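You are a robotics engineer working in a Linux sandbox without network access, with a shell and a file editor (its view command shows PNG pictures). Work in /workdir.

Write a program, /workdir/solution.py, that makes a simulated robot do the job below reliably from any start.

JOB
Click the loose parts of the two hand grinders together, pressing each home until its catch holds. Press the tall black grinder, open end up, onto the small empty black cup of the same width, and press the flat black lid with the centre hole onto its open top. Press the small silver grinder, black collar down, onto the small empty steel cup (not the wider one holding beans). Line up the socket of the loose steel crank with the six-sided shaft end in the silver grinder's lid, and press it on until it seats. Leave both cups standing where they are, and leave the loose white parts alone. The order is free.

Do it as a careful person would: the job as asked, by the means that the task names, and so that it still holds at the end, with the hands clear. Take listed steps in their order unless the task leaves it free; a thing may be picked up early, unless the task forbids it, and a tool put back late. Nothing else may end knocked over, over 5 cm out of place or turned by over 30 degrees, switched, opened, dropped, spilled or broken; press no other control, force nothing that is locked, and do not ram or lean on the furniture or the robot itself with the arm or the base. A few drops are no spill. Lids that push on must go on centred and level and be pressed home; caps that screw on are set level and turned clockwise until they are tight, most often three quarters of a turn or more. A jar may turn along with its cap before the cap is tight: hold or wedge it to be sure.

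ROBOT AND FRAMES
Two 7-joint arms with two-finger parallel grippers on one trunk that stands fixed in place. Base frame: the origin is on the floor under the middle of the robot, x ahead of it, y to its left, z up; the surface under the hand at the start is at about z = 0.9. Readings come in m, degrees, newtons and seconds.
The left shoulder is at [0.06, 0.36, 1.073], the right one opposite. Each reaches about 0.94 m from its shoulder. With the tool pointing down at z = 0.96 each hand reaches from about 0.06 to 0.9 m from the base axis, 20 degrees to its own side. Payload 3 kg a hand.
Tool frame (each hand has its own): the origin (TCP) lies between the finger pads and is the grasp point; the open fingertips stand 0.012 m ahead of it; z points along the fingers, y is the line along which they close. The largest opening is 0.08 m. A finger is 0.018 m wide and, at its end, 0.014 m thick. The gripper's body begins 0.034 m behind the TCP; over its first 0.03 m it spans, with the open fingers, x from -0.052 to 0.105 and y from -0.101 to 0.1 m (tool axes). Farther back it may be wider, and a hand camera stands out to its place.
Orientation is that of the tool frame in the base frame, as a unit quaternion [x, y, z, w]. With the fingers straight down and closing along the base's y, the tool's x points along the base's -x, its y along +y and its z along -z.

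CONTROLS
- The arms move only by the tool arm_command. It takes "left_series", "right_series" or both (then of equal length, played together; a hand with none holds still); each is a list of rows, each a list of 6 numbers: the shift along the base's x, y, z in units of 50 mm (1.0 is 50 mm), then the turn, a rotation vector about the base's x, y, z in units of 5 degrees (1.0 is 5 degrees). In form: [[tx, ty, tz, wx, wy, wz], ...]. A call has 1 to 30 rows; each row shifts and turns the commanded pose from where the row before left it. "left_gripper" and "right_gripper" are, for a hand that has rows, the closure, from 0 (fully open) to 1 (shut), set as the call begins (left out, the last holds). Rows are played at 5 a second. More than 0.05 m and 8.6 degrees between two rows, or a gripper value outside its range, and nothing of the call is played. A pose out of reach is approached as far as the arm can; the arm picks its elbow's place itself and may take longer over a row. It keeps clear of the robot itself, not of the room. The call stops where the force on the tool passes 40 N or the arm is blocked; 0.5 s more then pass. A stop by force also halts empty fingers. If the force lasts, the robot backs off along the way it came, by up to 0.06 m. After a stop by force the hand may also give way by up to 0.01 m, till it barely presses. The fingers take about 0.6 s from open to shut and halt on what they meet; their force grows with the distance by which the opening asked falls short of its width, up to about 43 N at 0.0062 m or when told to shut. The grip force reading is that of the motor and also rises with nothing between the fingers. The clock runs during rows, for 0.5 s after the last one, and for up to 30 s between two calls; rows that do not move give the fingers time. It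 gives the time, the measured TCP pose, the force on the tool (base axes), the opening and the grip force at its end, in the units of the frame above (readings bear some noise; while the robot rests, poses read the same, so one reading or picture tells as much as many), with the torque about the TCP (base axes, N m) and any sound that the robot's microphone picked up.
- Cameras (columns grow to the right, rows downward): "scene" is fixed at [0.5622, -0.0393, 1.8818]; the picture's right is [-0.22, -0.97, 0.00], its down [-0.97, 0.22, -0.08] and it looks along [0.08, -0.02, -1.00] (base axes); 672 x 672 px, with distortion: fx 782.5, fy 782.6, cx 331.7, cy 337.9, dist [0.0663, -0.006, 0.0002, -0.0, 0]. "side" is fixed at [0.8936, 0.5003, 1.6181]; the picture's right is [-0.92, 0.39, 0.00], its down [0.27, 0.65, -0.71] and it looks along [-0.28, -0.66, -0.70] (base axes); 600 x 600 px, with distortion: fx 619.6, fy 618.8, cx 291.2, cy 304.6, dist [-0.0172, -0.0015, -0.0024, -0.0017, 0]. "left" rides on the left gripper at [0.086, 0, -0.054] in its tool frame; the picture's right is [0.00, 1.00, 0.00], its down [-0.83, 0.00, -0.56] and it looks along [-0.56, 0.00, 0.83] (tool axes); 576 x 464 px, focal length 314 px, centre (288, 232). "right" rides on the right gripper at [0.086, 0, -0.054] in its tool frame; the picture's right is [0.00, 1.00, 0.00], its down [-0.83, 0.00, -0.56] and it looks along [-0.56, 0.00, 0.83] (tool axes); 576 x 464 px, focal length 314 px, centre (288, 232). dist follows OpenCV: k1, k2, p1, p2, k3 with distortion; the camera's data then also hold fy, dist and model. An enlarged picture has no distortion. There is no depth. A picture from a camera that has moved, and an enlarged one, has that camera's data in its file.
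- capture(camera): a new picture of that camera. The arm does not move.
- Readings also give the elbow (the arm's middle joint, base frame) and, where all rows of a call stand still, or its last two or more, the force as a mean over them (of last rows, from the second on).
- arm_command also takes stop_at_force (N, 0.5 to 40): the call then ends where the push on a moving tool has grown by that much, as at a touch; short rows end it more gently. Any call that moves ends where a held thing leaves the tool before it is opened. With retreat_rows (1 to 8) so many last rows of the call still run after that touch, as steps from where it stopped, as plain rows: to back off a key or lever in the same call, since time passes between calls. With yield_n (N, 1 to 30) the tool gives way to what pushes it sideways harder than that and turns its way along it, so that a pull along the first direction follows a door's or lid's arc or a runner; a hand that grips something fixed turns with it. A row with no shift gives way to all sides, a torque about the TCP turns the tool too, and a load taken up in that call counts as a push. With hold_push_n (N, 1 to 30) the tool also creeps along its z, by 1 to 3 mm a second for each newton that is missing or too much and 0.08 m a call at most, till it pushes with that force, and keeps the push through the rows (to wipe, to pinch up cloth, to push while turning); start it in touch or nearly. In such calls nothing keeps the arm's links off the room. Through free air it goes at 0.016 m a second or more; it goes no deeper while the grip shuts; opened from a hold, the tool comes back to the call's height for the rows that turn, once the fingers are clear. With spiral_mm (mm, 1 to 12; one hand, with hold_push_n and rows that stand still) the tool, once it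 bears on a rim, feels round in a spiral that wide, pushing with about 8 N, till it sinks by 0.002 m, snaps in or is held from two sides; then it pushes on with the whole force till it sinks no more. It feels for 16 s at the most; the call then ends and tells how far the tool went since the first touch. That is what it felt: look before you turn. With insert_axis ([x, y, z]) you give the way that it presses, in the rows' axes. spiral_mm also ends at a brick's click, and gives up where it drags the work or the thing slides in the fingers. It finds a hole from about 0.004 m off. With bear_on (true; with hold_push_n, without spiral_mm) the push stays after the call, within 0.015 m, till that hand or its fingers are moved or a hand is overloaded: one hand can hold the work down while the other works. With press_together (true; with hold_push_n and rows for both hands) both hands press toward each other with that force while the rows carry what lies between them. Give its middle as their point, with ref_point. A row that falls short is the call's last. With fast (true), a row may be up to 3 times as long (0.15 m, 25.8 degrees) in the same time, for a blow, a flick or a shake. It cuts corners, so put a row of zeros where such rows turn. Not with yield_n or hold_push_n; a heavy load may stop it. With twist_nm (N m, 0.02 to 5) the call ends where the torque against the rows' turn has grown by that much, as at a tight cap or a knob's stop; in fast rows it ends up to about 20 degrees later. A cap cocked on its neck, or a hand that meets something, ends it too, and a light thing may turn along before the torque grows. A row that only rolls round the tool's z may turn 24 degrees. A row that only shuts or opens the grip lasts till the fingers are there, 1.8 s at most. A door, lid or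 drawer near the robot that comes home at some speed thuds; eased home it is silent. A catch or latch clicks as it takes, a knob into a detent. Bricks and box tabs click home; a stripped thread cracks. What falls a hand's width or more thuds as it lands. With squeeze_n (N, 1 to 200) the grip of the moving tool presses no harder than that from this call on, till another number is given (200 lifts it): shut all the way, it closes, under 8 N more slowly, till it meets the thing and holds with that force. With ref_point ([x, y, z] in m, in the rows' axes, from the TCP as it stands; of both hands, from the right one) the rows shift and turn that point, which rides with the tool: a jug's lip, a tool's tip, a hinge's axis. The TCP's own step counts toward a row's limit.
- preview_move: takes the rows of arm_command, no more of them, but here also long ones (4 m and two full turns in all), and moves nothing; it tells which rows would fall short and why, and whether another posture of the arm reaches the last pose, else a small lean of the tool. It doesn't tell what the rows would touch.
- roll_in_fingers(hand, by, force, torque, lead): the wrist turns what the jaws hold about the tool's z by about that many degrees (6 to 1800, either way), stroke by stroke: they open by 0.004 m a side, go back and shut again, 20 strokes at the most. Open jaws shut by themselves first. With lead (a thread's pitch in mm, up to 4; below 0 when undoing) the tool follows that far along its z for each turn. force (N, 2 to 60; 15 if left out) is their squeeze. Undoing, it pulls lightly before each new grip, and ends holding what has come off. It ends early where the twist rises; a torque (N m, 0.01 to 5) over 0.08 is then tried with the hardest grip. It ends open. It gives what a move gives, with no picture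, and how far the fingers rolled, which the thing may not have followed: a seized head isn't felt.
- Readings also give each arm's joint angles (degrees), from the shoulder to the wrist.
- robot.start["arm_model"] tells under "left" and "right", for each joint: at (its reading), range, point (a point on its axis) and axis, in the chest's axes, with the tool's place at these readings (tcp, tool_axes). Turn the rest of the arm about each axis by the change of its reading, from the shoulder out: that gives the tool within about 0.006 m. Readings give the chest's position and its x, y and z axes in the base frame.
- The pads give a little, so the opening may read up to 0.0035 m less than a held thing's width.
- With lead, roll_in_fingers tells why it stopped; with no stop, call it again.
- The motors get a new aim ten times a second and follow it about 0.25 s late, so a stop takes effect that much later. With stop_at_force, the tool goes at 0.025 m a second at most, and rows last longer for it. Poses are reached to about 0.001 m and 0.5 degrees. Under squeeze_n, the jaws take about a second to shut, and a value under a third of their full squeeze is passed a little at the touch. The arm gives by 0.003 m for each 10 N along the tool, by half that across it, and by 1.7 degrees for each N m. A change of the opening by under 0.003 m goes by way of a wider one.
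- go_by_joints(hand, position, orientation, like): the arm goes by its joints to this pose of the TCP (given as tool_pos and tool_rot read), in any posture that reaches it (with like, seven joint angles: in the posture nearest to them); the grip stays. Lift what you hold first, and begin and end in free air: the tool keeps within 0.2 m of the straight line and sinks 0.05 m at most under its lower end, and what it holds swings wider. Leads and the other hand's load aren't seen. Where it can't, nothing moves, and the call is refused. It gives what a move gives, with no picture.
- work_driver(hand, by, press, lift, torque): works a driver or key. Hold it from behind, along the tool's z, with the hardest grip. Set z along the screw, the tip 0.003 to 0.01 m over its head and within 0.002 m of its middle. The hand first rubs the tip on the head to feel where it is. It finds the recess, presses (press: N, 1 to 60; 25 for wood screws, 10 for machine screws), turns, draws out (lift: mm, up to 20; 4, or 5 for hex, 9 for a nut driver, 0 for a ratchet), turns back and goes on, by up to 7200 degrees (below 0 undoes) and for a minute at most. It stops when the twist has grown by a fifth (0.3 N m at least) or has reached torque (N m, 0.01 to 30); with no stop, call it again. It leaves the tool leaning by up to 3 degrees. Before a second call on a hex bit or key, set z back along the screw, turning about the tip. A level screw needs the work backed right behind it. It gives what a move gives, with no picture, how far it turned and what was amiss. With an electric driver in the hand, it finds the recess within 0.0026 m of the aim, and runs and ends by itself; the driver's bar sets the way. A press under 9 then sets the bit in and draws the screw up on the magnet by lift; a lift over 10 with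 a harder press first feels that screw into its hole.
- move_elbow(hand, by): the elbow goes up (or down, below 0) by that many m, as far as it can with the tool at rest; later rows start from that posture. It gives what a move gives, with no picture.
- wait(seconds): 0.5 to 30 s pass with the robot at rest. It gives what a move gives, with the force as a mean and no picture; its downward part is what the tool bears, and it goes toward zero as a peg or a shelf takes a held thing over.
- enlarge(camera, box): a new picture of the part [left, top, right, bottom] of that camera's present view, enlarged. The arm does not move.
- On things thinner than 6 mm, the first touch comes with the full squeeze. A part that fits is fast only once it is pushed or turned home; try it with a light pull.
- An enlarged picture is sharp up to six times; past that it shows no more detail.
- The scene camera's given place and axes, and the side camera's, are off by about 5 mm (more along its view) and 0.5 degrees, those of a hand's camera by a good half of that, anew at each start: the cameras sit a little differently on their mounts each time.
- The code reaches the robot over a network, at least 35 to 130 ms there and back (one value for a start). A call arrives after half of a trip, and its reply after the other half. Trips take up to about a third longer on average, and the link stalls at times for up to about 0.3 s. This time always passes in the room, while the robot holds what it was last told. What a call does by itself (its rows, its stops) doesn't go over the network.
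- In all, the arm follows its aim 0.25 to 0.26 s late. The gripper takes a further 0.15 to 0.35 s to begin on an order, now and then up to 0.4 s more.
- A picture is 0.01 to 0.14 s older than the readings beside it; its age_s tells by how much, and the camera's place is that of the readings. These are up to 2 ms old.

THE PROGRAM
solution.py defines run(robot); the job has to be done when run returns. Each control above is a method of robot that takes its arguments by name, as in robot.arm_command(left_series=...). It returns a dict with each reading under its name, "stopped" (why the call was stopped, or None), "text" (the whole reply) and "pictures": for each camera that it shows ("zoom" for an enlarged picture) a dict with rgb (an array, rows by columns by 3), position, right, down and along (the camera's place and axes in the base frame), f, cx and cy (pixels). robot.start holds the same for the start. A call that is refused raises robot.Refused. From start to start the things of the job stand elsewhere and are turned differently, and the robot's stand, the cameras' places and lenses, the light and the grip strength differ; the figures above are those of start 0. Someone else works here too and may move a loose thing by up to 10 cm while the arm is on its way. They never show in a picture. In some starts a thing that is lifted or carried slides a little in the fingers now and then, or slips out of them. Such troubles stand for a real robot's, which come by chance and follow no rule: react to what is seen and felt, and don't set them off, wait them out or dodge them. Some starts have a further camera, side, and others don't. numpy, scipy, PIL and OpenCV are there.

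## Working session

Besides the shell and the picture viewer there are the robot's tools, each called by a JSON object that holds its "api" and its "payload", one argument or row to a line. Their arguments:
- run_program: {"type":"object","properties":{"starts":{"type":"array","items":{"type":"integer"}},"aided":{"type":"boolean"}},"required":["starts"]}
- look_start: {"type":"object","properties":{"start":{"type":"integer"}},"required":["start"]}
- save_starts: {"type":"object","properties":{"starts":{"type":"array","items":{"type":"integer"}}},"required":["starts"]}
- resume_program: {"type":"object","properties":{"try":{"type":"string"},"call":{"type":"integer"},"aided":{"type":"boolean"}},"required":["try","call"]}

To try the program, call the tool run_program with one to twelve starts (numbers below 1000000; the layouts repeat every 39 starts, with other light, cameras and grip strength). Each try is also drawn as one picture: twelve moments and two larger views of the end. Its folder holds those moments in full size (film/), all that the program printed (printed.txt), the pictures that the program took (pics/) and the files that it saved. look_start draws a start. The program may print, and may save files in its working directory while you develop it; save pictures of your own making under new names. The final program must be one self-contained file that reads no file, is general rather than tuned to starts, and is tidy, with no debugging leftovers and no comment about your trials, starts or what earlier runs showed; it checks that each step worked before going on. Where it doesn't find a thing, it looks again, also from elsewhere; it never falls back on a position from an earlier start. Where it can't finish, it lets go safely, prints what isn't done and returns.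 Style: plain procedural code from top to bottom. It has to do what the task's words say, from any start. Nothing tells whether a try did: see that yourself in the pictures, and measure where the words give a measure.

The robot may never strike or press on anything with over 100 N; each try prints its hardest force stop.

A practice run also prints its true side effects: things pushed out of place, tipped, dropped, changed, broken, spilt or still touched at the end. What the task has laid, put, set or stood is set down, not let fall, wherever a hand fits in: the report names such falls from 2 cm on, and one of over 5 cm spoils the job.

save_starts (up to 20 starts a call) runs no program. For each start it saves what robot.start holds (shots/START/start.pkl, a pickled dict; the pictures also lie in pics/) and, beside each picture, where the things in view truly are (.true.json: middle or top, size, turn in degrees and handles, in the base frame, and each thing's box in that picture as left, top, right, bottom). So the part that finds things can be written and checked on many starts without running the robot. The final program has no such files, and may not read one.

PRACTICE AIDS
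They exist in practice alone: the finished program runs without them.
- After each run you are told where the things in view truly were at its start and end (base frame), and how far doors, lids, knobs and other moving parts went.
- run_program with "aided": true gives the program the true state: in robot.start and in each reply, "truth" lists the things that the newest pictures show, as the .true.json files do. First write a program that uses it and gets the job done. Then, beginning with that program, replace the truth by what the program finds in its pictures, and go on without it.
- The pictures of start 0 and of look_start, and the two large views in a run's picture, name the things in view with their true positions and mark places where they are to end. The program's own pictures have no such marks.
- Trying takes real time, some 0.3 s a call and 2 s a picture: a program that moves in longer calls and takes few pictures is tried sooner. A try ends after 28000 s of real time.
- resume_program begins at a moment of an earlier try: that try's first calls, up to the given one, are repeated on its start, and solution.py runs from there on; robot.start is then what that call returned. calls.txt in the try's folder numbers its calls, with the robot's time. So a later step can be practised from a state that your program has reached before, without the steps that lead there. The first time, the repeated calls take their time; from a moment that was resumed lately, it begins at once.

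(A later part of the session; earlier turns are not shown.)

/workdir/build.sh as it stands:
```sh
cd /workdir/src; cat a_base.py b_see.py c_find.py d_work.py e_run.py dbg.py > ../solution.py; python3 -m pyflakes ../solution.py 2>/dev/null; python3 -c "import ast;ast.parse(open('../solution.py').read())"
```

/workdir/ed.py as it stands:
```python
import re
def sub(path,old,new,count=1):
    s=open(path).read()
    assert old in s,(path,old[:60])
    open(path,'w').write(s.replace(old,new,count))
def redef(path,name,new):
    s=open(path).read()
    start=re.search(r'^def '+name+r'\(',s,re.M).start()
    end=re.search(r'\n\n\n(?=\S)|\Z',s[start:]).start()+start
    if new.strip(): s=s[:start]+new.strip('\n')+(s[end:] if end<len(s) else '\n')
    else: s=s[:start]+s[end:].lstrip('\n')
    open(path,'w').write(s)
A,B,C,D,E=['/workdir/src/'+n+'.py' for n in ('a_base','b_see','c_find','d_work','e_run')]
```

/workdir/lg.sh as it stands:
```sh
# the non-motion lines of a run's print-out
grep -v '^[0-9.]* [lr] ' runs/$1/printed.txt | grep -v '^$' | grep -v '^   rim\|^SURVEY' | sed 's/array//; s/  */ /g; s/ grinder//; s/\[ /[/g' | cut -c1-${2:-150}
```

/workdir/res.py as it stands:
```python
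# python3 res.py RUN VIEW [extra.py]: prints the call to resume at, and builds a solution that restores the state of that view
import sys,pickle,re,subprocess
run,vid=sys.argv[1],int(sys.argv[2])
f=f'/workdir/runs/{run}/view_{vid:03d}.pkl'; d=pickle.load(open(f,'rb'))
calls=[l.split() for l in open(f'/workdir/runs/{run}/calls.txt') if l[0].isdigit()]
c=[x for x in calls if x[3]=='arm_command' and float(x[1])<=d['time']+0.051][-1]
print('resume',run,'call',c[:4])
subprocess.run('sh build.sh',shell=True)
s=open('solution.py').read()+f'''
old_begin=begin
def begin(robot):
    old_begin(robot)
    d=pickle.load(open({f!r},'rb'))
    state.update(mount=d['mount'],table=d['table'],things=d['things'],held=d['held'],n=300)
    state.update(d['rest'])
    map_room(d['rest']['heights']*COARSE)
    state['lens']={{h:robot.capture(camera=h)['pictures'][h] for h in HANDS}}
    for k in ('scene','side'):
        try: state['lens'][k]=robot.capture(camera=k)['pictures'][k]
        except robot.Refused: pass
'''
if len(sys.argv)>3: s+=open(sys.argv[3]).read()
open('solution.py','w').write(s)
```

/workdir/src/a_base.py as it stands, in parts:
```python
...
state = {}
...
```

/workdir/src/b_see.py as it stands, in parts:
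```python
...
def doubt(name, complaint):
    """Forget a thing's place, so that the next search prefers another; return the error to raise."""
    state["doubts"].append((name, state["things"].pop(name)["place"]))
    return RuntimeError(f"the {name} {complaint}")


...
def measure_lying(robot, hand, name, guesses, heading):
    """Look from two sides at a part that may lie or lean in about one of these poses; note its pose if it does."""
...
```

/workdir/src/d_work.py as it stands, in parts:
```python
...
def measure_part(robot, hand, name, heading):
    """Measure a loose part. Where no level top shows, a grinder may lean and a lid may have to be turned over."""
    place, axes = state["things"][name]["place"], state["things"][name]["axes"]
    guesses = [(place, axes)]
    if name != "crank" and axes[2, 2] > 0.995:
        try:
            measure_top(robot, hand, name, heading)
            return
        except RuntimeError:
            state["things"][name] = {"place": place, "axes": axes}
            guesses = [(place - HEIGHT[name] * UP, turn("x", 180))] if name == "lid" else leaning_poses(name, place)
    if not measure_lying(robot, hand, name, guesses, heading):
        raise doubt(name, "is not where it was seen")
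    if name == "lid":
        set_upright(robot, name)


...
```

```bash
cd /workdir && python3 - <<'EOF'
from ed import *
sub(D,'''    if not measure_lying(robot, hand, name, guesses, heading):
        raise doubt(name, "is not where it was seen")
    if name == "lid":''','''    if not measure_lying(robot, hand, name, guesses, heading):
        del state["things"][name]
        raise RuntimeError(f"the {name} is not where it was seen")
    if name == "lid":''')
EOF
echo "PATIENCE=5" > src/x_p5.py; python3 res.py 055_start95 33 src/x_p5.py
```

```text
resume 055_start95 call ['78', '221.0', 's', 'arm_command']
```

{"api": "resume_program", "payload": {
  "try": "055_start95",
  "call": 79
}}

```text
start 95: the program ran to its end; ended at 1033 s after 332 calls; force stops 0; side effects: grinder cup tipped; grinder cup was pushed out of place; picture: runs/056_start95/film.png
truly, at the start (base frame, m): tall grinder catch cup middle [0.623, 0.227, 0.926], turned 146.0 degrees; tall coffee grinder middle [0.76, 0.01, 0.973], turned 90.0 degrees; small grinder catch cup middle [0.762, -0.056, 0.926], turned -101.0 degrees; small grinder hex drive middle [0.74, -0.25, 0.998], turned 90.0 degrees; small grinder lid middle [0.74, -0.25, 1.0], turned 90.0 degrees; small coffee grinder middle [0.74, -0.25, 0.961], turned 90.0 degrees; plunger middle [0.649, 0.455, 1.023], turned 110.0 degrees; small grinder crank handle middle [0.61, -0.131, 0.902], turned 90.0 degrees; small grinder crank knob middle [0.61, -0.08, 0.923], turned to -0.0 degrees (shut 0.0, open 360.0); tall grinder lid middle [0.72, 0.28, 0.906], turned 90.0 degrees; glass succulent planter middle [0.64, -0.56, 0.942], turned 90.0 degrees; coffee press middle [0.64, 0.48, 0.986], turned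 110.0 degrees; tall grinder shaft middle [0.76, 0.01, 0.957], turned to -0.0 degrees (shut 0.0, open 360.0); tall grinder ring burr middle [0.76, 0.01, 0.918], turned 90.0 degrees; tall grinder cone burr middle [0.76, 0.01, 0.918], turned 90.0 degrees
truly, at the end (base frame, m): tall grinder catch cup middle [0.623, 0.227, 0.926], turned 146.0 degrees; tall coffee grinder middle [0.623, 0.227, 1.002], turned 35.0 degrees; small grinder catch cup middle [0.807, -0.088, 0.924], turned -122.0 degrees; tall grinder lid middle [0.623, 0.227, 1.054], turned 103.0 degrees; plunger middle [0.649, 0.455, 1.023], turned 110.0 degrees; coffee press middle [0.64, 0.48, 0.986], turned 110.0 degrees
truly, parts that move: small grinder crank knob turns from 0 (shut) to 360 (open) degrees: -0 at the start, -19 to -0 on the way, -13.2 at the end; tall grinder shaft turns from 0 (shut) to 360 (open) degrees: -0 at the start, -0 to -0 on the way, -0 at the end; kitchen scale tare button slides from 0 (shut) to 2 (open) mm: -0 at the start, -0 to -0 on the way, -0 at the end; tall grinder burr spring slides from 0 (shut) to 2 (open) mm: 0 at the start, 0 to 0 on the way, 0 at the end; small grinder shaft turns from 0 (shut) to 360 (open) degrees: 0 at the start, 0 to 0 on the way, 0 at the end
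```

```bash
cd /workdir; sh lg.sh 056_start95 170 | grep -v found | head -90
```

```text
 lying black 311 [748.06 -48.18 1007.38] (np.float64(-102.1), [-0.56, 0.0, 0.83]) 0.54 [0.52 0.4 0.38 0.35 0.35 0.35 0.33]
 lying crank 313 [610.24 -178.26 914.81] (np.float64(90.0), [-0.2, 0.0, 0.98]) 0.66 [0.66 0.65 0.65 0.32 0.32 0.31 0.3 ]
PLAN black right 25 50 128 (([0.72, 0.12]), None)
 lying black 315 [748.01 -47.51 1006.56] (np.float64(-106.4), [-0.59, 0.0, 0.81]) 0.66 [0.66]
 again black 317 [0.03 2.71 2.07] 0.0 0.26 0.1
 grip black 318 tip [-1.64 0.12 0.65] turn [0.2 1. -0. ] 0.48 0.14 []
 grip black 319 tip [-0. 0.38 -0.47] turn [0.2 1. 0.1] 0.81 0.67 []
SLID
PLAN silver right 10 7 28 None
 top steel cup [762.62 -61.55 951.39 23.48] 0.101
 top silver [740.08 -249.83 1006.17 23.23] 0.094
 again silver 324 [0.27 -0.1 0.45] 0.0 0.7 0.5
 grip silver 325 tip [0.12 -0.09 0.65] turn [-0. -0. 0.] 0.59 0.43 []
 grip silver 326 tip [-0.19 -0.09 -0.17] turn [0. 0.3 0. ] 0.63 0.59 []
 grip silver 327 tip [-0.15 -0.07 -0.2 ] turn [-0. 0.4 -0. ] 0.66 0.62 []
 again steel cup 328 [-0.07 0.08 0. ] 0.0 0.45 0.42
FEEL silver [-0. -0. 0.] [0.5 0.3 15.3]
FEEL silver [-0.2 -0.1 0. ] [-0.6 0.2 -0.1]
PRESS 12 [761.3 -61.7 1008.4] 1
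LEFT silver [-0.4 0.1 -0.1]
the silver has clicked onto the steel cup
DONE silver
PLAN black left 0 1 22 None
 top black cup [623.02 227.42 951.75 23.56] 0.033
 top black [717.55 119.23 1022.56 23.51] 0.297
 again black 333 [0.62 -0.19 -0.93] 0.0 0.68 0.54
 grip black 334 tip [0.49 0.31 0.22] turn [0.1 -0.3 -0. ] 0.64 0.57 []
 grip black 335 tip [0.66 0.24 -1.49] turn [0.1 0.6 -0. ] 0.77 0.69 []
 grip black 336 tip [0.08 0.18 -1.55] turn [0. 1.4 -0. ] 0.76 0.65 []
SLID
 grip black 337 tip [0.3 0.09 -0.44] turn [0. -0.3 0.1] 0.73 0.71 []
 again black cup 338 [-0.04 -0. 0. ] 0.0 0.47 0.47
FEEL black [-0. -0. 0.] [0. 0.5 15.4]
FEEL black [-0. -0.2 0. ] [-0.4 0.3 15.5]
FEEL black [0.2 -0.3 0. ] [0.3 0.1 14.7]
FEEL black [-0.2 -0.5 0. ] [-0.2 -0.2 0.7]
PRESS 12 [621.4 228.3 1025.1] 1
LEFT black [0.8 -1.1 -0.4]
the black has clicked onto the black cup
DONE black
PLAN lid left -20 13 24 None
 top black [622.91 227.38 1051.65 23.59] 0.041
 top lid [719.85 280.46 912.33 23.13] 0.114
 again lid 343 [-0.41 0.02 0.22] 0.0 0.86 0.56
 grip lid 344 tip [-0.28 0.18 -0.16] turn [0.1 -0. -0. ] 0.75 0.36 []
 grip lid 345 tip [0.11 0.02 -0.73] turn [0. -0.3 -0.1] 0.67 0.3 []
SLID
 again black 346 [-0.02 -0.04 0. ] 0.0 0.45 0.44
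FEEL lid [-0. -0. 0.] [-0.1 0. -0.1]
PRESS 8 [619.9 228.1 1067.1] 1
LEFT lid [-0.1 0. -1. ]
PRESS 12 [620.4 227.4 1074.7] 1
HOME lid [0.8 -0.7 -0.2] True
the lid has clicked onto the black
DONE lid
PLAN crank right 15 11 11 None
 top silver [762.39 -61.59 1035.85 23.22] 0.075
 shaft -4.3 0.69 []
 lying crank 349 [610.34 -178.01 914.81] (np.float64(90.3), [-0.2, 0.0, 0.98]) 0.64 [0.64 0.63 0.63]
 again crank 351 [0. 0.08 0.1 ] 0.1 0.71 0.66
 grip crank 352 tip [-0.13 0.03 0.11] turn [-0.1 -0.3 -0.2] 0.57 0.48 []
 grip crank 353 tip [-4.19 0.04 -0.45] turn [-0. 18.6 -0.1] 0.33 0.18 []
 grip crank 354 tip [-2.77 -0.15 -3.6 ] turn [-0.1 9.3 0.4] 0.5 0.09 []
SLID
 grip crank 355 tip [0.11 -0.08 0.01] turn [-0.2 -0.4 0.2] 0.57 0.48 []
SLID
setback: the crank cannot be brought to its seat in this grip
ERR the crank cannot be brought to its seat in this grip
 lying crank 366 [676.01 -220.01 914.79] (np.float64(24.2), [-0.2, 0.0, 0.98]) 0.67 [0.67 0.66 0.66 0.4 0.27 0.27 0.27]
PLAN crank right 15 11 11 None
setback: the silver is not where it was seen
ERR the silver is not where it was seen
 lying crank 379 [676.16 -220.19 915.49] (np.float64(24.2), [-0.2, 0.0, 0.98]) 0.69 [0.67 0.66 0.66 0.35 0.28 0.28 0.27]
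setback: no loose part can be reached
ERR no loose part can be reached
 lying crank 391 [676.19 -220.16 914.87] (np.float64(24.2), [-0.2, 0.0, 0.98]) 0.69 [0.69 0.68 0.68 0.34 0.27 0.27 0.27]
setback: no loose part can be reached
ERR no loose part can be reached
not done: the crank is not on the silver
END {'crank'} 5 3 
```

View /workdir/runs/056_start95/film.png

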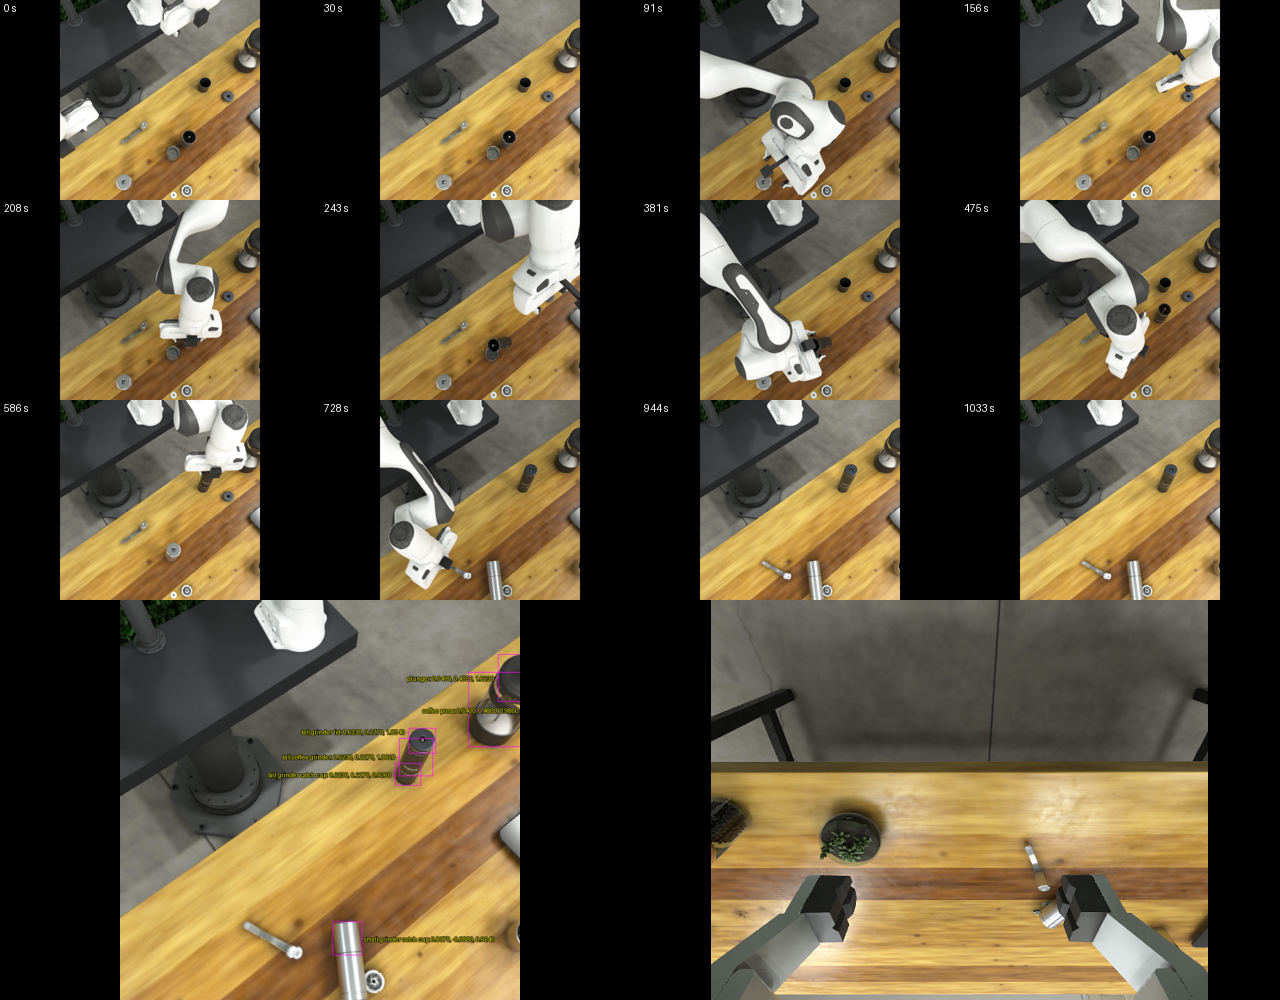

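```bash
cd /workdir; ls; wc -l src/*.py; cat build.sh final.sh lg.sh res.py
```

```text
build.sh
clutters.pkl
dev.py
dr.sh
dv.py
e1.py
ed.py
ends.py
ends2.py
final.sh
fs.py
ft.py
ft2.py
ft3.py
ft4.py
g1.py
g2.py
g3.py
g4.py
g5.py
g6.py
g6a.txt
g6b.txt
g7.py
g8.py
hem.py
hv.py
lg.sh
lib0.py
ls.sh
mkclutter.py
mont.py
pics
plantest.py
res.py
runs
shots
sl.py
solution.py
solution_tidy_v9.py
src
src_old1
src_old2
src_old3
src_old4
src_old5
src_old6
src_old7
src_old8
src_old9
start0
sw1.txt
sw2.txt
sweep.py
t.png
t1.py
t10.py
t11.py
t12.py
t13.py
t14.py
t15.py
t2.py
t3.py
t4.py
t5.py
t6.py
t7.py
t8.py
t9.py
v
vm.py
   439 src/a_base.py
   450 src/b_see.py
   270 src/c_find.py
   596 src/d_work.py
    20 src/dbg.py
    76 src/e_run.py
    46 src/x_aid.py
     9 src/x_drop.py
    27 src/x_g1.py
     1 src/x_p5.py
   104 src/x_run1.py
    30 src/x_t1.py
    15 src/x_t10.py
     9 src/x_t11.py
    19 src/x_t2.py
    13 src/x_t3.py
    45 src/x_t4.py
    46 src/x_t5.py
    11 src/x_t6.py
    13 src/x_t7.py
     2 src/x_t8.py
     6 src/x_t9.py
  2247 total
cd /workdir/src; cat a_base.py b_see.py c_find.py d_work.py e_run.py dbg.py > ../solution.py; python3 -m pyflakes ../solution.py 2>/dev/null; python3 -c "import ast;ast.parse(open('../solution.py').read())"
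cat src/a_base.py src/b_see.py src/c_find.py src/d_work.py src/e_run.py | grep -v '#DBG$' > solution.py
# the non-motion lines of a run's print-out
grep -v '^[0-9.]* [lr] ' runs/$1/printed.txt | grep -v '^$' | grep -v '^   rim\|^SURVEY' | sed 's/array//; s/  */ /g; s/ grinder//; s/\[ /[/g' | cut -c1-${2:-150}
# python3 res.py RUN VIEW [extra.py]: prints the call to resume at, and builds a solution that restores the state of that view
import sys,pickle,re,subprocess
run,vid=sys.argv[1],int(sys.argv[2])
f=f'/workdir/runs/{run}/view_{vid:03d}.pkl'; d=pickle.load(open(f,'rb'))
calls=[l.split() for l in open(f'/workdir/runs/{run}/calls.txt') if l[0].isdigit()]
c=[x for x in calls if x[3]=='arm_command' and float(x[1])<=d['time']+0.051][-1]
print('resume',run,'call',c[:4])
subprocess.run('sh build.sh',shell=True)
s=open('solution.py').read()+f'''
old_begin=begin
def begin(robot):
    old_begin(robot)
    d=pickle.load(open({f!r},'rb'))
    state.update(mount=d['mount'],table=d['table'],things=d['things'],held=d['held'],n=300)
    state.update(d['rest'])
    map_room(d['rest']['heights']*COARSE)
    state['lens']={{h:robot.capture(camera=h)['pictures'][h] for h in HANDS}}
    for k in ('scene','side'):
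        try: state['lens'][k]=robot.capture(camera=k)['pictures'][k]
        except robot.Refused: pass
'''
if len(sys.argv)>3: s+=open(sys.argv[3]).read()
open('solution.py','w').write(s)
```

```bash
cd /workdir; ls runs | tail -20; cat runs/056_start95/printed.txt | cut -c1-220 | tail -90
```

```text
052_start64
052_start65
052_start66
052_start67
052_start78
052_start93
052_start94
053_start67
054_start93
055_start100
055_start101
055_start105
055_start106
055_start128
055_start95
055_start96
055_start97
055_start98
055_start99
056_start95
718.9 r 0.7676 -0.0603 1.088 [ -3.8  -0.5 -20.3] F 0.3 -0.1 0.0 T -0.02 0.04 -0.01 g 0.0126 e [0.3 1.7 0. ] J -113 -49 115 76 41 61 9 E 0.229 -0.146 1.252   
   grip crank 353 tip [-4.19  0.04 -0.45] turn [-0.  18.6 -0.1] 0.33 0.18 []
724.7 r 0.6811 -0.2164 0.9417 [24.   0.  -8.8] F -0.7 -0.2 0.5 T 0.02 0.0 -0.02 g 0.0125 e [-0.1  0.9 -0.1] J -114 -36 122 111 44 48 -39 E 0.215 -0.187 1.305   
   grip crank 354 tip [-2.77 -0.15 -3.6 ] turn [-0.1  9.3  0.4] 0.5 0.09 []
SLID
728.2 r 0.681 -0.2173 0.9466 [ 23.6  -0.3 -18.2] F -0.6 0.0 -0.4 T -0.02 0.02 0.0 g 0.0125 e [0.5 0.2 0. ] J -113 -31 124 117 51 35 -45 E 0.202 -0.198 1.319   
   grip crank 355 tip [ 0.11 -0.08  0.01] turn [-0.2 -0.4  0.2] 0.57 0.48 []
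SLID
730.9 r 0.6809 -0.2179 0.9386 [ 23.6  -0.3 -18.2] F -0.8 -1.0 -1.0 T 0.01 0.04 0.01 g 0.0125 e [ 0.2 -0.5 -8. ] J -114 -32 124 117 52 35 -46 E 0.206 -0.198 1.318 {'hold_push_n': 3, 'insert_axis': [0, 0, -1]}  
732.7 r 0.6809 -0.2173 0.9312 [ 23.6  -0.3 -18.2] F 0.5 -0.3 0.0 T 0.01 0.04 -0.02 g 0.0125 e [ 0.   0.6 -7.4] J -114 -32 125 117 53 34 -47 E 0.21 -0.198 1.315 {'hold_push_n': 3, 'insert_axis': [0, 0, -1]}  
734.6 r 0.681 -0.2175 0.9263 [ 23.6  -0.3 -18.2] F -1.6 0.3 4.7 T 0.03 0.0 0.01 g 0.0125 e [ 0.1 -0.2 -4.9] J -115 -33 126 117 54 34 -47 E 0.211 -0.194 1.312 {'hold_push_n': 3, 'insert_axis': [0, 0, -1]}  
736.5 r 0.681 -0.2176 0.9263 [ 23.6  -0.3 -18.2] F -0.4 -0.1 2.2 T 0.02 0.0 -0.02 g 0.0125 e [ 0.  -0.1  0. ] J -115 -33 126 117 54 34 -47 E 0.211 -0.194 1.312 {'hold_push_n': 3, 'insert_axis': [0, 0, -1]}  
738.4 r 0.6806 -0.2174 0.9255 [ 23.6  -0.3 -18.2] F -0.2 0.3 -0.4 T -0.02 0.01 -0.01 g 0.0325 e [-0.4  0.2 -0.8] J -115 -33 126 117 54 34 -48 E 0.212 -0.195 1.312 {'squeeze_n': 200, 'right_gripper': 0.5925}  
740.0 r 0.6812 -0.2171 0.9463 [ 23.6  -0.3 -18.2] F 0.0 -0.5 -0.3 T 0.0 0.02 0.02 g 0.0325 e [0.2 0.5 0. ] J -113 -31 123 117 51 36 -45 E 0.2 -0.197 1.317   
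setback: the crank cannot be brought to its seat in this grip
ERR the crank cannot be brought to its seat in this grip
743.7 r 0.6813 -0.2166 1.1876 [ 23.6  -0.3 -18.2] F 0.3 -0.6 -0.1 T 0.01 0.0 0.01 g 0.0325 e [ 0.1  0.5 -2.2] J -92 -18 96 102 26 60 -27 E 0.144 -0.259 1.371   
747.2 r 0.3807 -0.3609 1.2513 [-0.1  0.1  0. ] F 0.4 -0.1 -0.1 T 0.03 0.0 0.02 g 0.0325 e [ 0.7 -0.9  1.5] J -52 -52 30 128 24 99 -29 E -0.036 -0.173 1.322   
749.7 l 0.3787 0.3605 1.2487 [-0.3 -0.2 -0.5] F 0.1 0.3 -0.2 T -0.03 -0.02 0.01 g 0.0798 e [-0.7  0.3 -0.6] J -42 -49 25 130 19 96 -23 E -0.06 0.208 1.335 {'squeeze_n': 200, 'left_gripper': 0.0}  
752.0 l 0.499 0.359 1.2441 [-10.2  -0.2   9.7] F 0.0 -0.2 1.4 T -0.02 0.0 -0.03 g 0.0798 e [ 0.   0.7 -0.7] J -47 -20 39 108 9 98 -20 E 0.064 0.288 1.391   
755.3 l 0.5606 0.0992 1.2436 [-0.2 -0.2  9.8] F -0.5 0.1 0.6 T 0.05 0.0 -0.05 g 0.0798 e [-0.8  0.8 -1.2] J -28 15 64 82 -8 99 35 E 0.196 0.35 1.368   
762.0 l 0.7583 0.099 1.2437 [-180.3   -0.4   21.8] F -1.1 0.2 0.6 T 0.02 0.01 0.01 g 0.0798 e [-1.1 -0.5 -1.1] J -18 44 75 62 -58 84 -139 E 0.31 0.357 1.286   
765.3 l 0.7601 0.3592 1.2458 [-170.3   -0.2   21.8] F 0.2 -0.3 -0.4 T 0.01 0.01 -0.04 g 0.0798 e [-1.2 -1.8  1. ] J -56 41 87 79 -54 78 -145 E 0.246 0.491 1.305   
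771.6 l 0.3786 0.3612 1.2491 [-0.5 -0.2 -0.5] F 0.0 -0.3 -0.9 T -0.04 0.03 -0.02 g 0.0798 e [-1.4  1.2 -0.7] J -131 52 151 129 -22 98 26 E -0.047 0.54 1.323   
778.6 l 0.3797 0.36 1.25 [ 0.1  0.1 -0.1] F -1.0 0.3 0.8 T 0.0 0.0 0.02 g 0.0798 e [0. 0. 0.] J 0 -42 0 130 0 92 0 E -0.086 0.361 1.363 {'joints': 1}  
780.9 r 0.3804 -0.3613 1.2513 [0.  0.1 0. ] F -0.8 -0.5 0.7 T -0.02 -0.02 -0.01 g 0.0798 e [ 0.1 -0.9  0.9] J -52 -52 30 128 24 99 -29 E -0.036 -0.173 1.322 {'squeeze_n': 200, 'right_gripper': 0.0}  
783.1 r 0.4976 -0.3622 1.2463 [10.   0.3 10.1] F -1.0 0.7 -0.4 T 0.01 0.0 0.01 g 0.0798 e [-1.3 -0.9  1.5] J -59 -24 47 107 14 100 -25 E 0.072 -0.261 1.387   
786.5 r 0.5641 -0.107 1.2424 [ 0.3  0.3 10.1] F -0.2 -0.1 -0.8 T 0.03 -0.02 0.0 g 0.0798 e [-2.1 -1.2 -2.4] J -95 -22 104 80 24 104 12 E 0.154 -0.233 1.358   
793.2 r 0.7586 -0.0992 1.2441 [180.2   0.3  22.3] F 0.2 -0.5 -0.3 T -0.01 -0.03 -0.05 g 0.0798 e [ 0.3 -0.1 -0.7] J -129 -30 138 66 14 70 -166 E 0.238 -0.232 1.318   
796.4 r 0.7465 -0.3463 1.2438 [170.2   0.1  22.2] F -0.3 0.6 0.6 T -0.04 0.02 0.0 g 0.0798 e [ 0.1  0.6 -1. ] J -131 -16 126 87 11 62 -175 E 0.199 -0.305 1.366   
802.8 r 0.3809 -0.3602 1.2489 [0.2 0.3 0.2] F -0.1 0.4 0.1 T 0.01 -0.01 -0.02 g 0.0798 e [ 0.9 -0.2 -0.9] J -130 52 151 129 -22 98 27 E -0.039 -0.54 1.324   
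808.4 r 0.3801 -0.3603 1.2495 [ 0.  -0.1  0.1] F -0.1 -0.9 0.5 T 0.0 0.01 -0.05 g 0.0798 e [0. 0. 0.] J 0 -42 0 130 0 92 0 E -0.09 -0.362 1.367 {'joints': 1}  
   found lid [0.624 0.226 1.061] 0.48 0.64
   found silver grinder [ 0.76  -0.064  1.035] 0.35 0.93
819.5 r 0.691 -0.1833 0.9886 [153.4  -0.   29.8] F -0.9 0.7 -0.7 T -0.02 0.01 0.02 g 0.0798 e [-0.5  1.2 -0.3] J 16 16 2 116 -41 32 -104 E 0.22 -0.311 1.352   
825.8 r 0.7133 -0.2024 0.9953 [13.4  0.2 -0. ] F 0.4 0.3 -0.3 T 0.0 -0.03 0.0 g 0.0798 e [-1.3  0.  -0.7] J 20 26 -8 94 4 60 -2 E 0.26 -0.299 1.323   
   lying crank 366 [ 676.01 -220.01  914.79] (np.float64(24.2), [-0.2, 0.0, 0.98]) 0.67 [0.67 0.66 0.66 0.4  0.27 0.27 0.27]
PLAN crank right 15 11 11 None
843.2 r 0.7133 -0.2024 0.9954 [13.4  0.2 -0. ] F 0.3 -1.3 0.1 T 0.0 -0.02 -0.02 g 0.0798 e [-0.8  0.  -0.3] J 20 26 -8 94 4 60 -2 E 0.26 -0.299 1.323 {'squeeze_n': 200, 'right_gripper': 0.0}  
848.2 r 0.7685 -0.0846 1.0858 [-77.1  -0.   44.8] F 0.1 -0.2 0.0 T 0.02 0.01 0.02 g 0.0798 e [ 0.5  1.3 -0.2] J 12 42 -2 61 47 83 79 E 0.326 -0.306 1.25   
   rim 368 lost
setback: the silver grinder is not where it was seen
ERR the silver grinder is not where it was seen
851.2 r 0.7599 -0.0882 1.1893 [-77.1  -0.   44.8] F 0.0 0.5 -1.0 T -0.02 0.03 0.04 g 0.0798 e [ 0.7  0.  -0.5] J 11 42 -2 48 46 93 88 E 0.329 -0.31 1.254   
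855.5 r 0.3802 -0.3593 1.2499 [ 0.2 -0.  -0.1] F -0.2 -0.1 0.3 T 0.01 0.0 0.01 g 0.0798 e [0.2 0.7 0.1] J 15 -43 -10 130 -6 92 8 E -0.086 -0.416 1.36   
857.4 l 0.3798 0.3599 1.2496 [ 0.1  0.1 -0. ] F 0.6 0.3 -0.3 T 0.01 0.02 0.01 g 0.0798 e [ 0.1 -0.1 -0.4] J 0 -42 0 130 0 92 0 E -0.086 0.361 1.363 {'squeeze_n': 200, 'left_gripper': 0.0}  
859.9 l 0.5218 0.3824 1.2432 [-10.   -0.1  10.1] F -0.6 0.4 -0.7 T 0.02 -0.02 0.03 g 0.0798 e [-0.  -1.3 -1.6] J 1 -10 -2 103 -2 97 -12 E 0.085 0.362 1.402   
863.5 l 0.5829 0.0838 1.2455 [-0.2 -0.  10.1] F -0.8 0.6 1.3 T 0.01 -0.01 0.03 g 0.0798 e [1.3 0.8 0.7] J 16 15 13 72 2 102 28 E 0.208 0.301 1.357   
870.4 l 0.7678 0.0935 1.2461 [-179.8    0.    22.1] F 0.1 -0.3 0.7 T 0.03 -0.01 0.0 g 0.0798 e [-0.9 -0.1  1.3] J 3 30 31 60 -26 74 -149 E 0.281 0.304 1.309   
873.6 l 0.7578 0.3607 1.2451 [-170.2   -0.1   22.2] F 0.2 0.3 -0.8 T 0.04 -0.01 0.0 g 0.0798 e [-0.2 -0.   0.3] J -21 14 26 84 -12 63 -164 E 0.207 0.378 1.362   
880.1 l 0.3795 0.3603 1.2492 [-0.1  0.   0. ] F 0.0 -0.5 0.7 T -0.03 0.02 -0.03 g 0.0798 e [-0.5  0.3 -0.6] J -32 -46 20 130 14 94 -17 E -0.071 0.246 1.347   
881.6 r 0.3802 -0.3593 1.2499 [ 0.1  0.1 -0.1] F 0.5 -0.4 -0.8 T 0.04 0.0 0.04 g 0.0798 e [0.1 0.4 0.1] J 15 -43 -10 130 -6 92 8 E -0.086 -0.416 1.36 {'squeeze_n': 200, 'right_gripper': 0.0}  
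883.9 r 0.5002 -0.3603 1.2452 [ 9.9  0.1 10.2] F 0.8 0.2 -0.1 T 0.01 0.01 0.02 g 0.0798 e [ 0.2 -0.2  0.4] J 18 -15 -15 107 -5 98 -6 E 0.065 -0.381 1.4   
887.2 r 0.561 -0.0963 1.2429 [ 0.1  0.2 10.2] F -0.1 -0.3 0.0 T 0.0 0.0 0.02 g 0.0798 e [-1.8 -1.  -1.9] J 27 9 -1 81 5 100 26 E 0.174 -0.304 1.372   
894.0 r 0.7601 -0.1034 1.244 [180.2  -0.2  22.1] F -0.2 -0.3 -0.3 T 0.0 -0.01 -0.02 g 0.0798 e [ 1.   0.8 -0.8] J 12 25 14 66 -16 70 -154 E 0.255 -0.3 1.326   
897.3 r 0.7579 -0.359 1.243 [170.2   0.1  22.2] F 0.3 -0.7 -0.1 T -0.01 0.0 0.01 g 0.0798 e [-0.3  0.9 -1.8] J -6 12 8 84 -7 62 -167 E 0.209 -0.361 1.363   
903.6 r 0.3818 -0.3581 1.2475 [-0.  0.  0.] F 0.1 -1.2 0.1 T 0.01 0.01 0.0 g 0.0798 e [ 1.8  1.9 -2.3] J -14 -42 9 130 6 92 -7 E -0.084 -0.314 1.36   
   found lid [0.624 0.226 1.061] 0.48 0.64
   found silver grinder [ 0.4   -0.72   1.035] 0.0 1.11
914.0 r 0.749 -0.2271 0.9893 [-46.3   0.1  30.2] F -1.3 0.3 0.2 T 0.03 -0.03 0.01 g 0.0798 e [ 1.  -1.2  0.4] J -7 48 19 60 10 92 53 E 0.348 -0.363 1.223   
917.5 r 0.7152 -0.2014 0.9964 [13.7  0.   0. ] F 0.3 0.4 0.3 T -0.02 0.0 0.02 g 0.0798 e [0.4 0.9 0.4] J -7 28 25 94 -13 61 8 E 0.278 -0.353 1.316   
   lying crank 379 [ 676.16 -220.19  915.49] (np.float64(24.2), [-0.2, 0.0, 0.98]) 0.69 [0.67 0.66 0.66 0.35 0.28 0.28 0.27]
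setback: no loose part can be reached
ERR no loose part can be reached
939.7 r 0.715 -0.2021 1.1892 [13.7  0.   0. ] F 0.4 -1.1 -0.3 T 0.02 0.01 0.0 g 0.0798 e [-0.2 -0.7 -0.6] J -5 24 25 70 -10 88 5 E 0.262 -0.344 1.328   
943.4 r 0.3762 -0.3598 1.2504 [0.2 0.  0. ] F -0.3 0.7 -0.1 T 0.02 0.02 0.0 g 0.0798 e [-3.8  0.2  0.6] J -17 -44 11 130 7 93 -9 E -0.089 -0.3 1.357   
945.3 l 0.3794 0.3605 1.2492 [-0.1  0.   0. ] F 0.4 -0.5 0.5 T -0.02 0.03 0.0 g 0.0798 e [-0.4  0.4 -0.3] J -32 -46 20 130 14 94 -17 E -0.072 0.243 1.351 {'squeeze_n': 200, 'left_gripper': 0.0}  
947.5 l 0.5054 0.3577 1.2446 [-9.9 -0.2 10.2] F -0.4 -0.6 -0.2 T -0.01 -0.02 0.01 g 0.0798 e [-2.4  0.6 -0.2] J -35 -16 30 106 5 98 -16 E 0.07 0.311 1.395   
950.8 l 0.5741 0.1042 1.2454 [ 0.  -0.2 10. ] F 0.0 0.5 -0.1 T -0.01 -0.01 0.02 g 0.0798 e [ 1.9 -0.6  0.6] J -18 15 51 78 -6 101 33 E 0.207 0.34 1.365   
957.5 l 0.7594 0.1138 1.2454 [-180.    -0.2   22. ] F -0.1 0.1 0.3 T 0.02 -0.02 0.03 g 0.0798 e [ 1.1 -0.5  0.6] J -20 39 68 65 -50 80 -141 E 0.298 0.362 1.299   
960.8 l 0.759 0.3687 1.2427 [-169.8   -0.1   22.4] F 0.0 0.4 0.3 T 0.04 -0.02 -0.02 g 0.0798 e [ 0.   0.3 -2.1] J -57 32 78 82 -42 71 -150 E 0.229 0.468 1.333   
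967.0 l 0.3791 0.36 1.2512 [-0.1 -0.3  0.2] F 0.8 -0.5 -0.2 T 0.01 0.02 -0.02 g 0.0798 e [-0.9  0.   1.4] J -131 52 151 129 -22 98 27 E -0.043 0.538 1.326   
972.4 l 0.3802 0.3599 1.2503 [-0.2  0.  -0.1] F 0.4 0.0 0.6 T 0.01 0.01 -0.02 g 0.0798 e [0. 0. 0.] J 0 -42 0 130 0 92 0 E -0.093 0.359 1.362 {'joints': 1}  
973.9 r 0.3766 -0.3596 1.2504 [0.2 0.  0. ] F 1.1 0.0 0.6 T 0.0 -0.02 0.0 g 0.0798 e [-1.9  0.3  0.4] J -17 -44 11 130 7 93 -9 E -0.088 -0.302 1.357 {'squeeze_n': 200, 'right_gripper': 0.0}  
976.1 r 0.5102 -0.3757 1.244 [10.   0.1  9.9] F 0.2 -1.0 0.3 T -0.01 0.04 -0.04 g 0.0798 e [ 0.8  0.2 -0.8] J -16 -13 13 106 1 97 -14 E 0.072 -0.344 1.4   
979.6 r 0.573 -0.0937 1.2428 [ 0.  -0.1 10.2] F -0.4 -0.5 0.1 T 0.01 0.01 0.01 g 0.0798 e [ 0.7 -0.5 -2. ] J 1 13 29 77 -1 101 30 E 0.198 -0.314 1.366   
986.5 r 0.7767 -0.0774 1.2442 [179.9  -0.   22.1] F 0.4 0.6 0.4 T 0.03 -0.02 -0.01 g 0.0798 e [ 0.3 -0.8 -0.6] J -2 40 50 51 -43 81 -145 E 0.306 -0.307 1.279   
990.0 r 0.7548 -0.3685 1.2429 [169.9   0.1  22.2] F 0.0 0.7 0.2 T 0.01 -0.03 -0.02 g 0.0798 e [-1.4 -1.5 -1.9] J -46 18 55 84 -23 64 -158 E 0.21 -0.417 1.357   
996.2 r 0.3817 -0.3604 1.2476 [ 0.  -0.1  0.3] F 0.2 0.4 0.3 T -0.01 -0.03 0.02 g 0.0798 e [ 1.7 -0.4 -2.2] J -56 -54 32 128 26 100 -31 E -0.024 -0.156 1.314   
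   found lid [0.624 0.226 1.061] 0.49 0.64
   found silver grinder [ 0.4   -0.72   1.035] 0.0 1.1
1006.9 r 0.7482 -0.2258 0.9888 [-46.2  -0.1  30.1] F -0.3 0.0 -0.2 T 0.0 0.0 0.01 g 0.0798 e [ 0.  -0.7 -0.1] J -149 -60 124 56 63 108 36 E 0.351 -0.266 1.193   
1010.4 r 0.715 -0.2033 0.9966 [13.6 -0.1  0.1] F 0.4 -0.5 -0.2 T -0.02 0.01 0.01 g 0.0798 e [-0.  -1.8  0.6] J -116 -47 113 91 45 72 -25 E 0.242 -0.167 1.265   
   lying crank 391 [ 676.19 -220.16  914.87] (np.float64(24.2), [-0.2, 0.0, 0.98]) 0.69 [0.69 0.68 0.68 0.34 0.27 0.27 0.27]
setback: no loose part can be reached
ERR no loose part can be reached
1029.2 r 0.7158 -0.2025 1.1883 [13.6 -0.1  0.1] F -0.4 0.3 0.5 T -0.01 0.0 -0.03 g 0.0798 e [ 0.8  0.8 -1.5] J -123 -41 108 68 39 96 -19 E 0.248 -0.212 1.296   
1032.9 r 0.3808 -0.3582 1.2516 [ 0.1 -0.  -0.1] F -0.4 -0.2 0.9 T -0.02 0.01 0.03 g 0.0798 e [0.8 1.8 1.8] J -57 -55 32 128 26 101 -32 E -0.023 -0.151 1.312   
not done: the crank is not on the silver grinder
END {'crank'} 5 3                                                                                                                                                                                                           
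```

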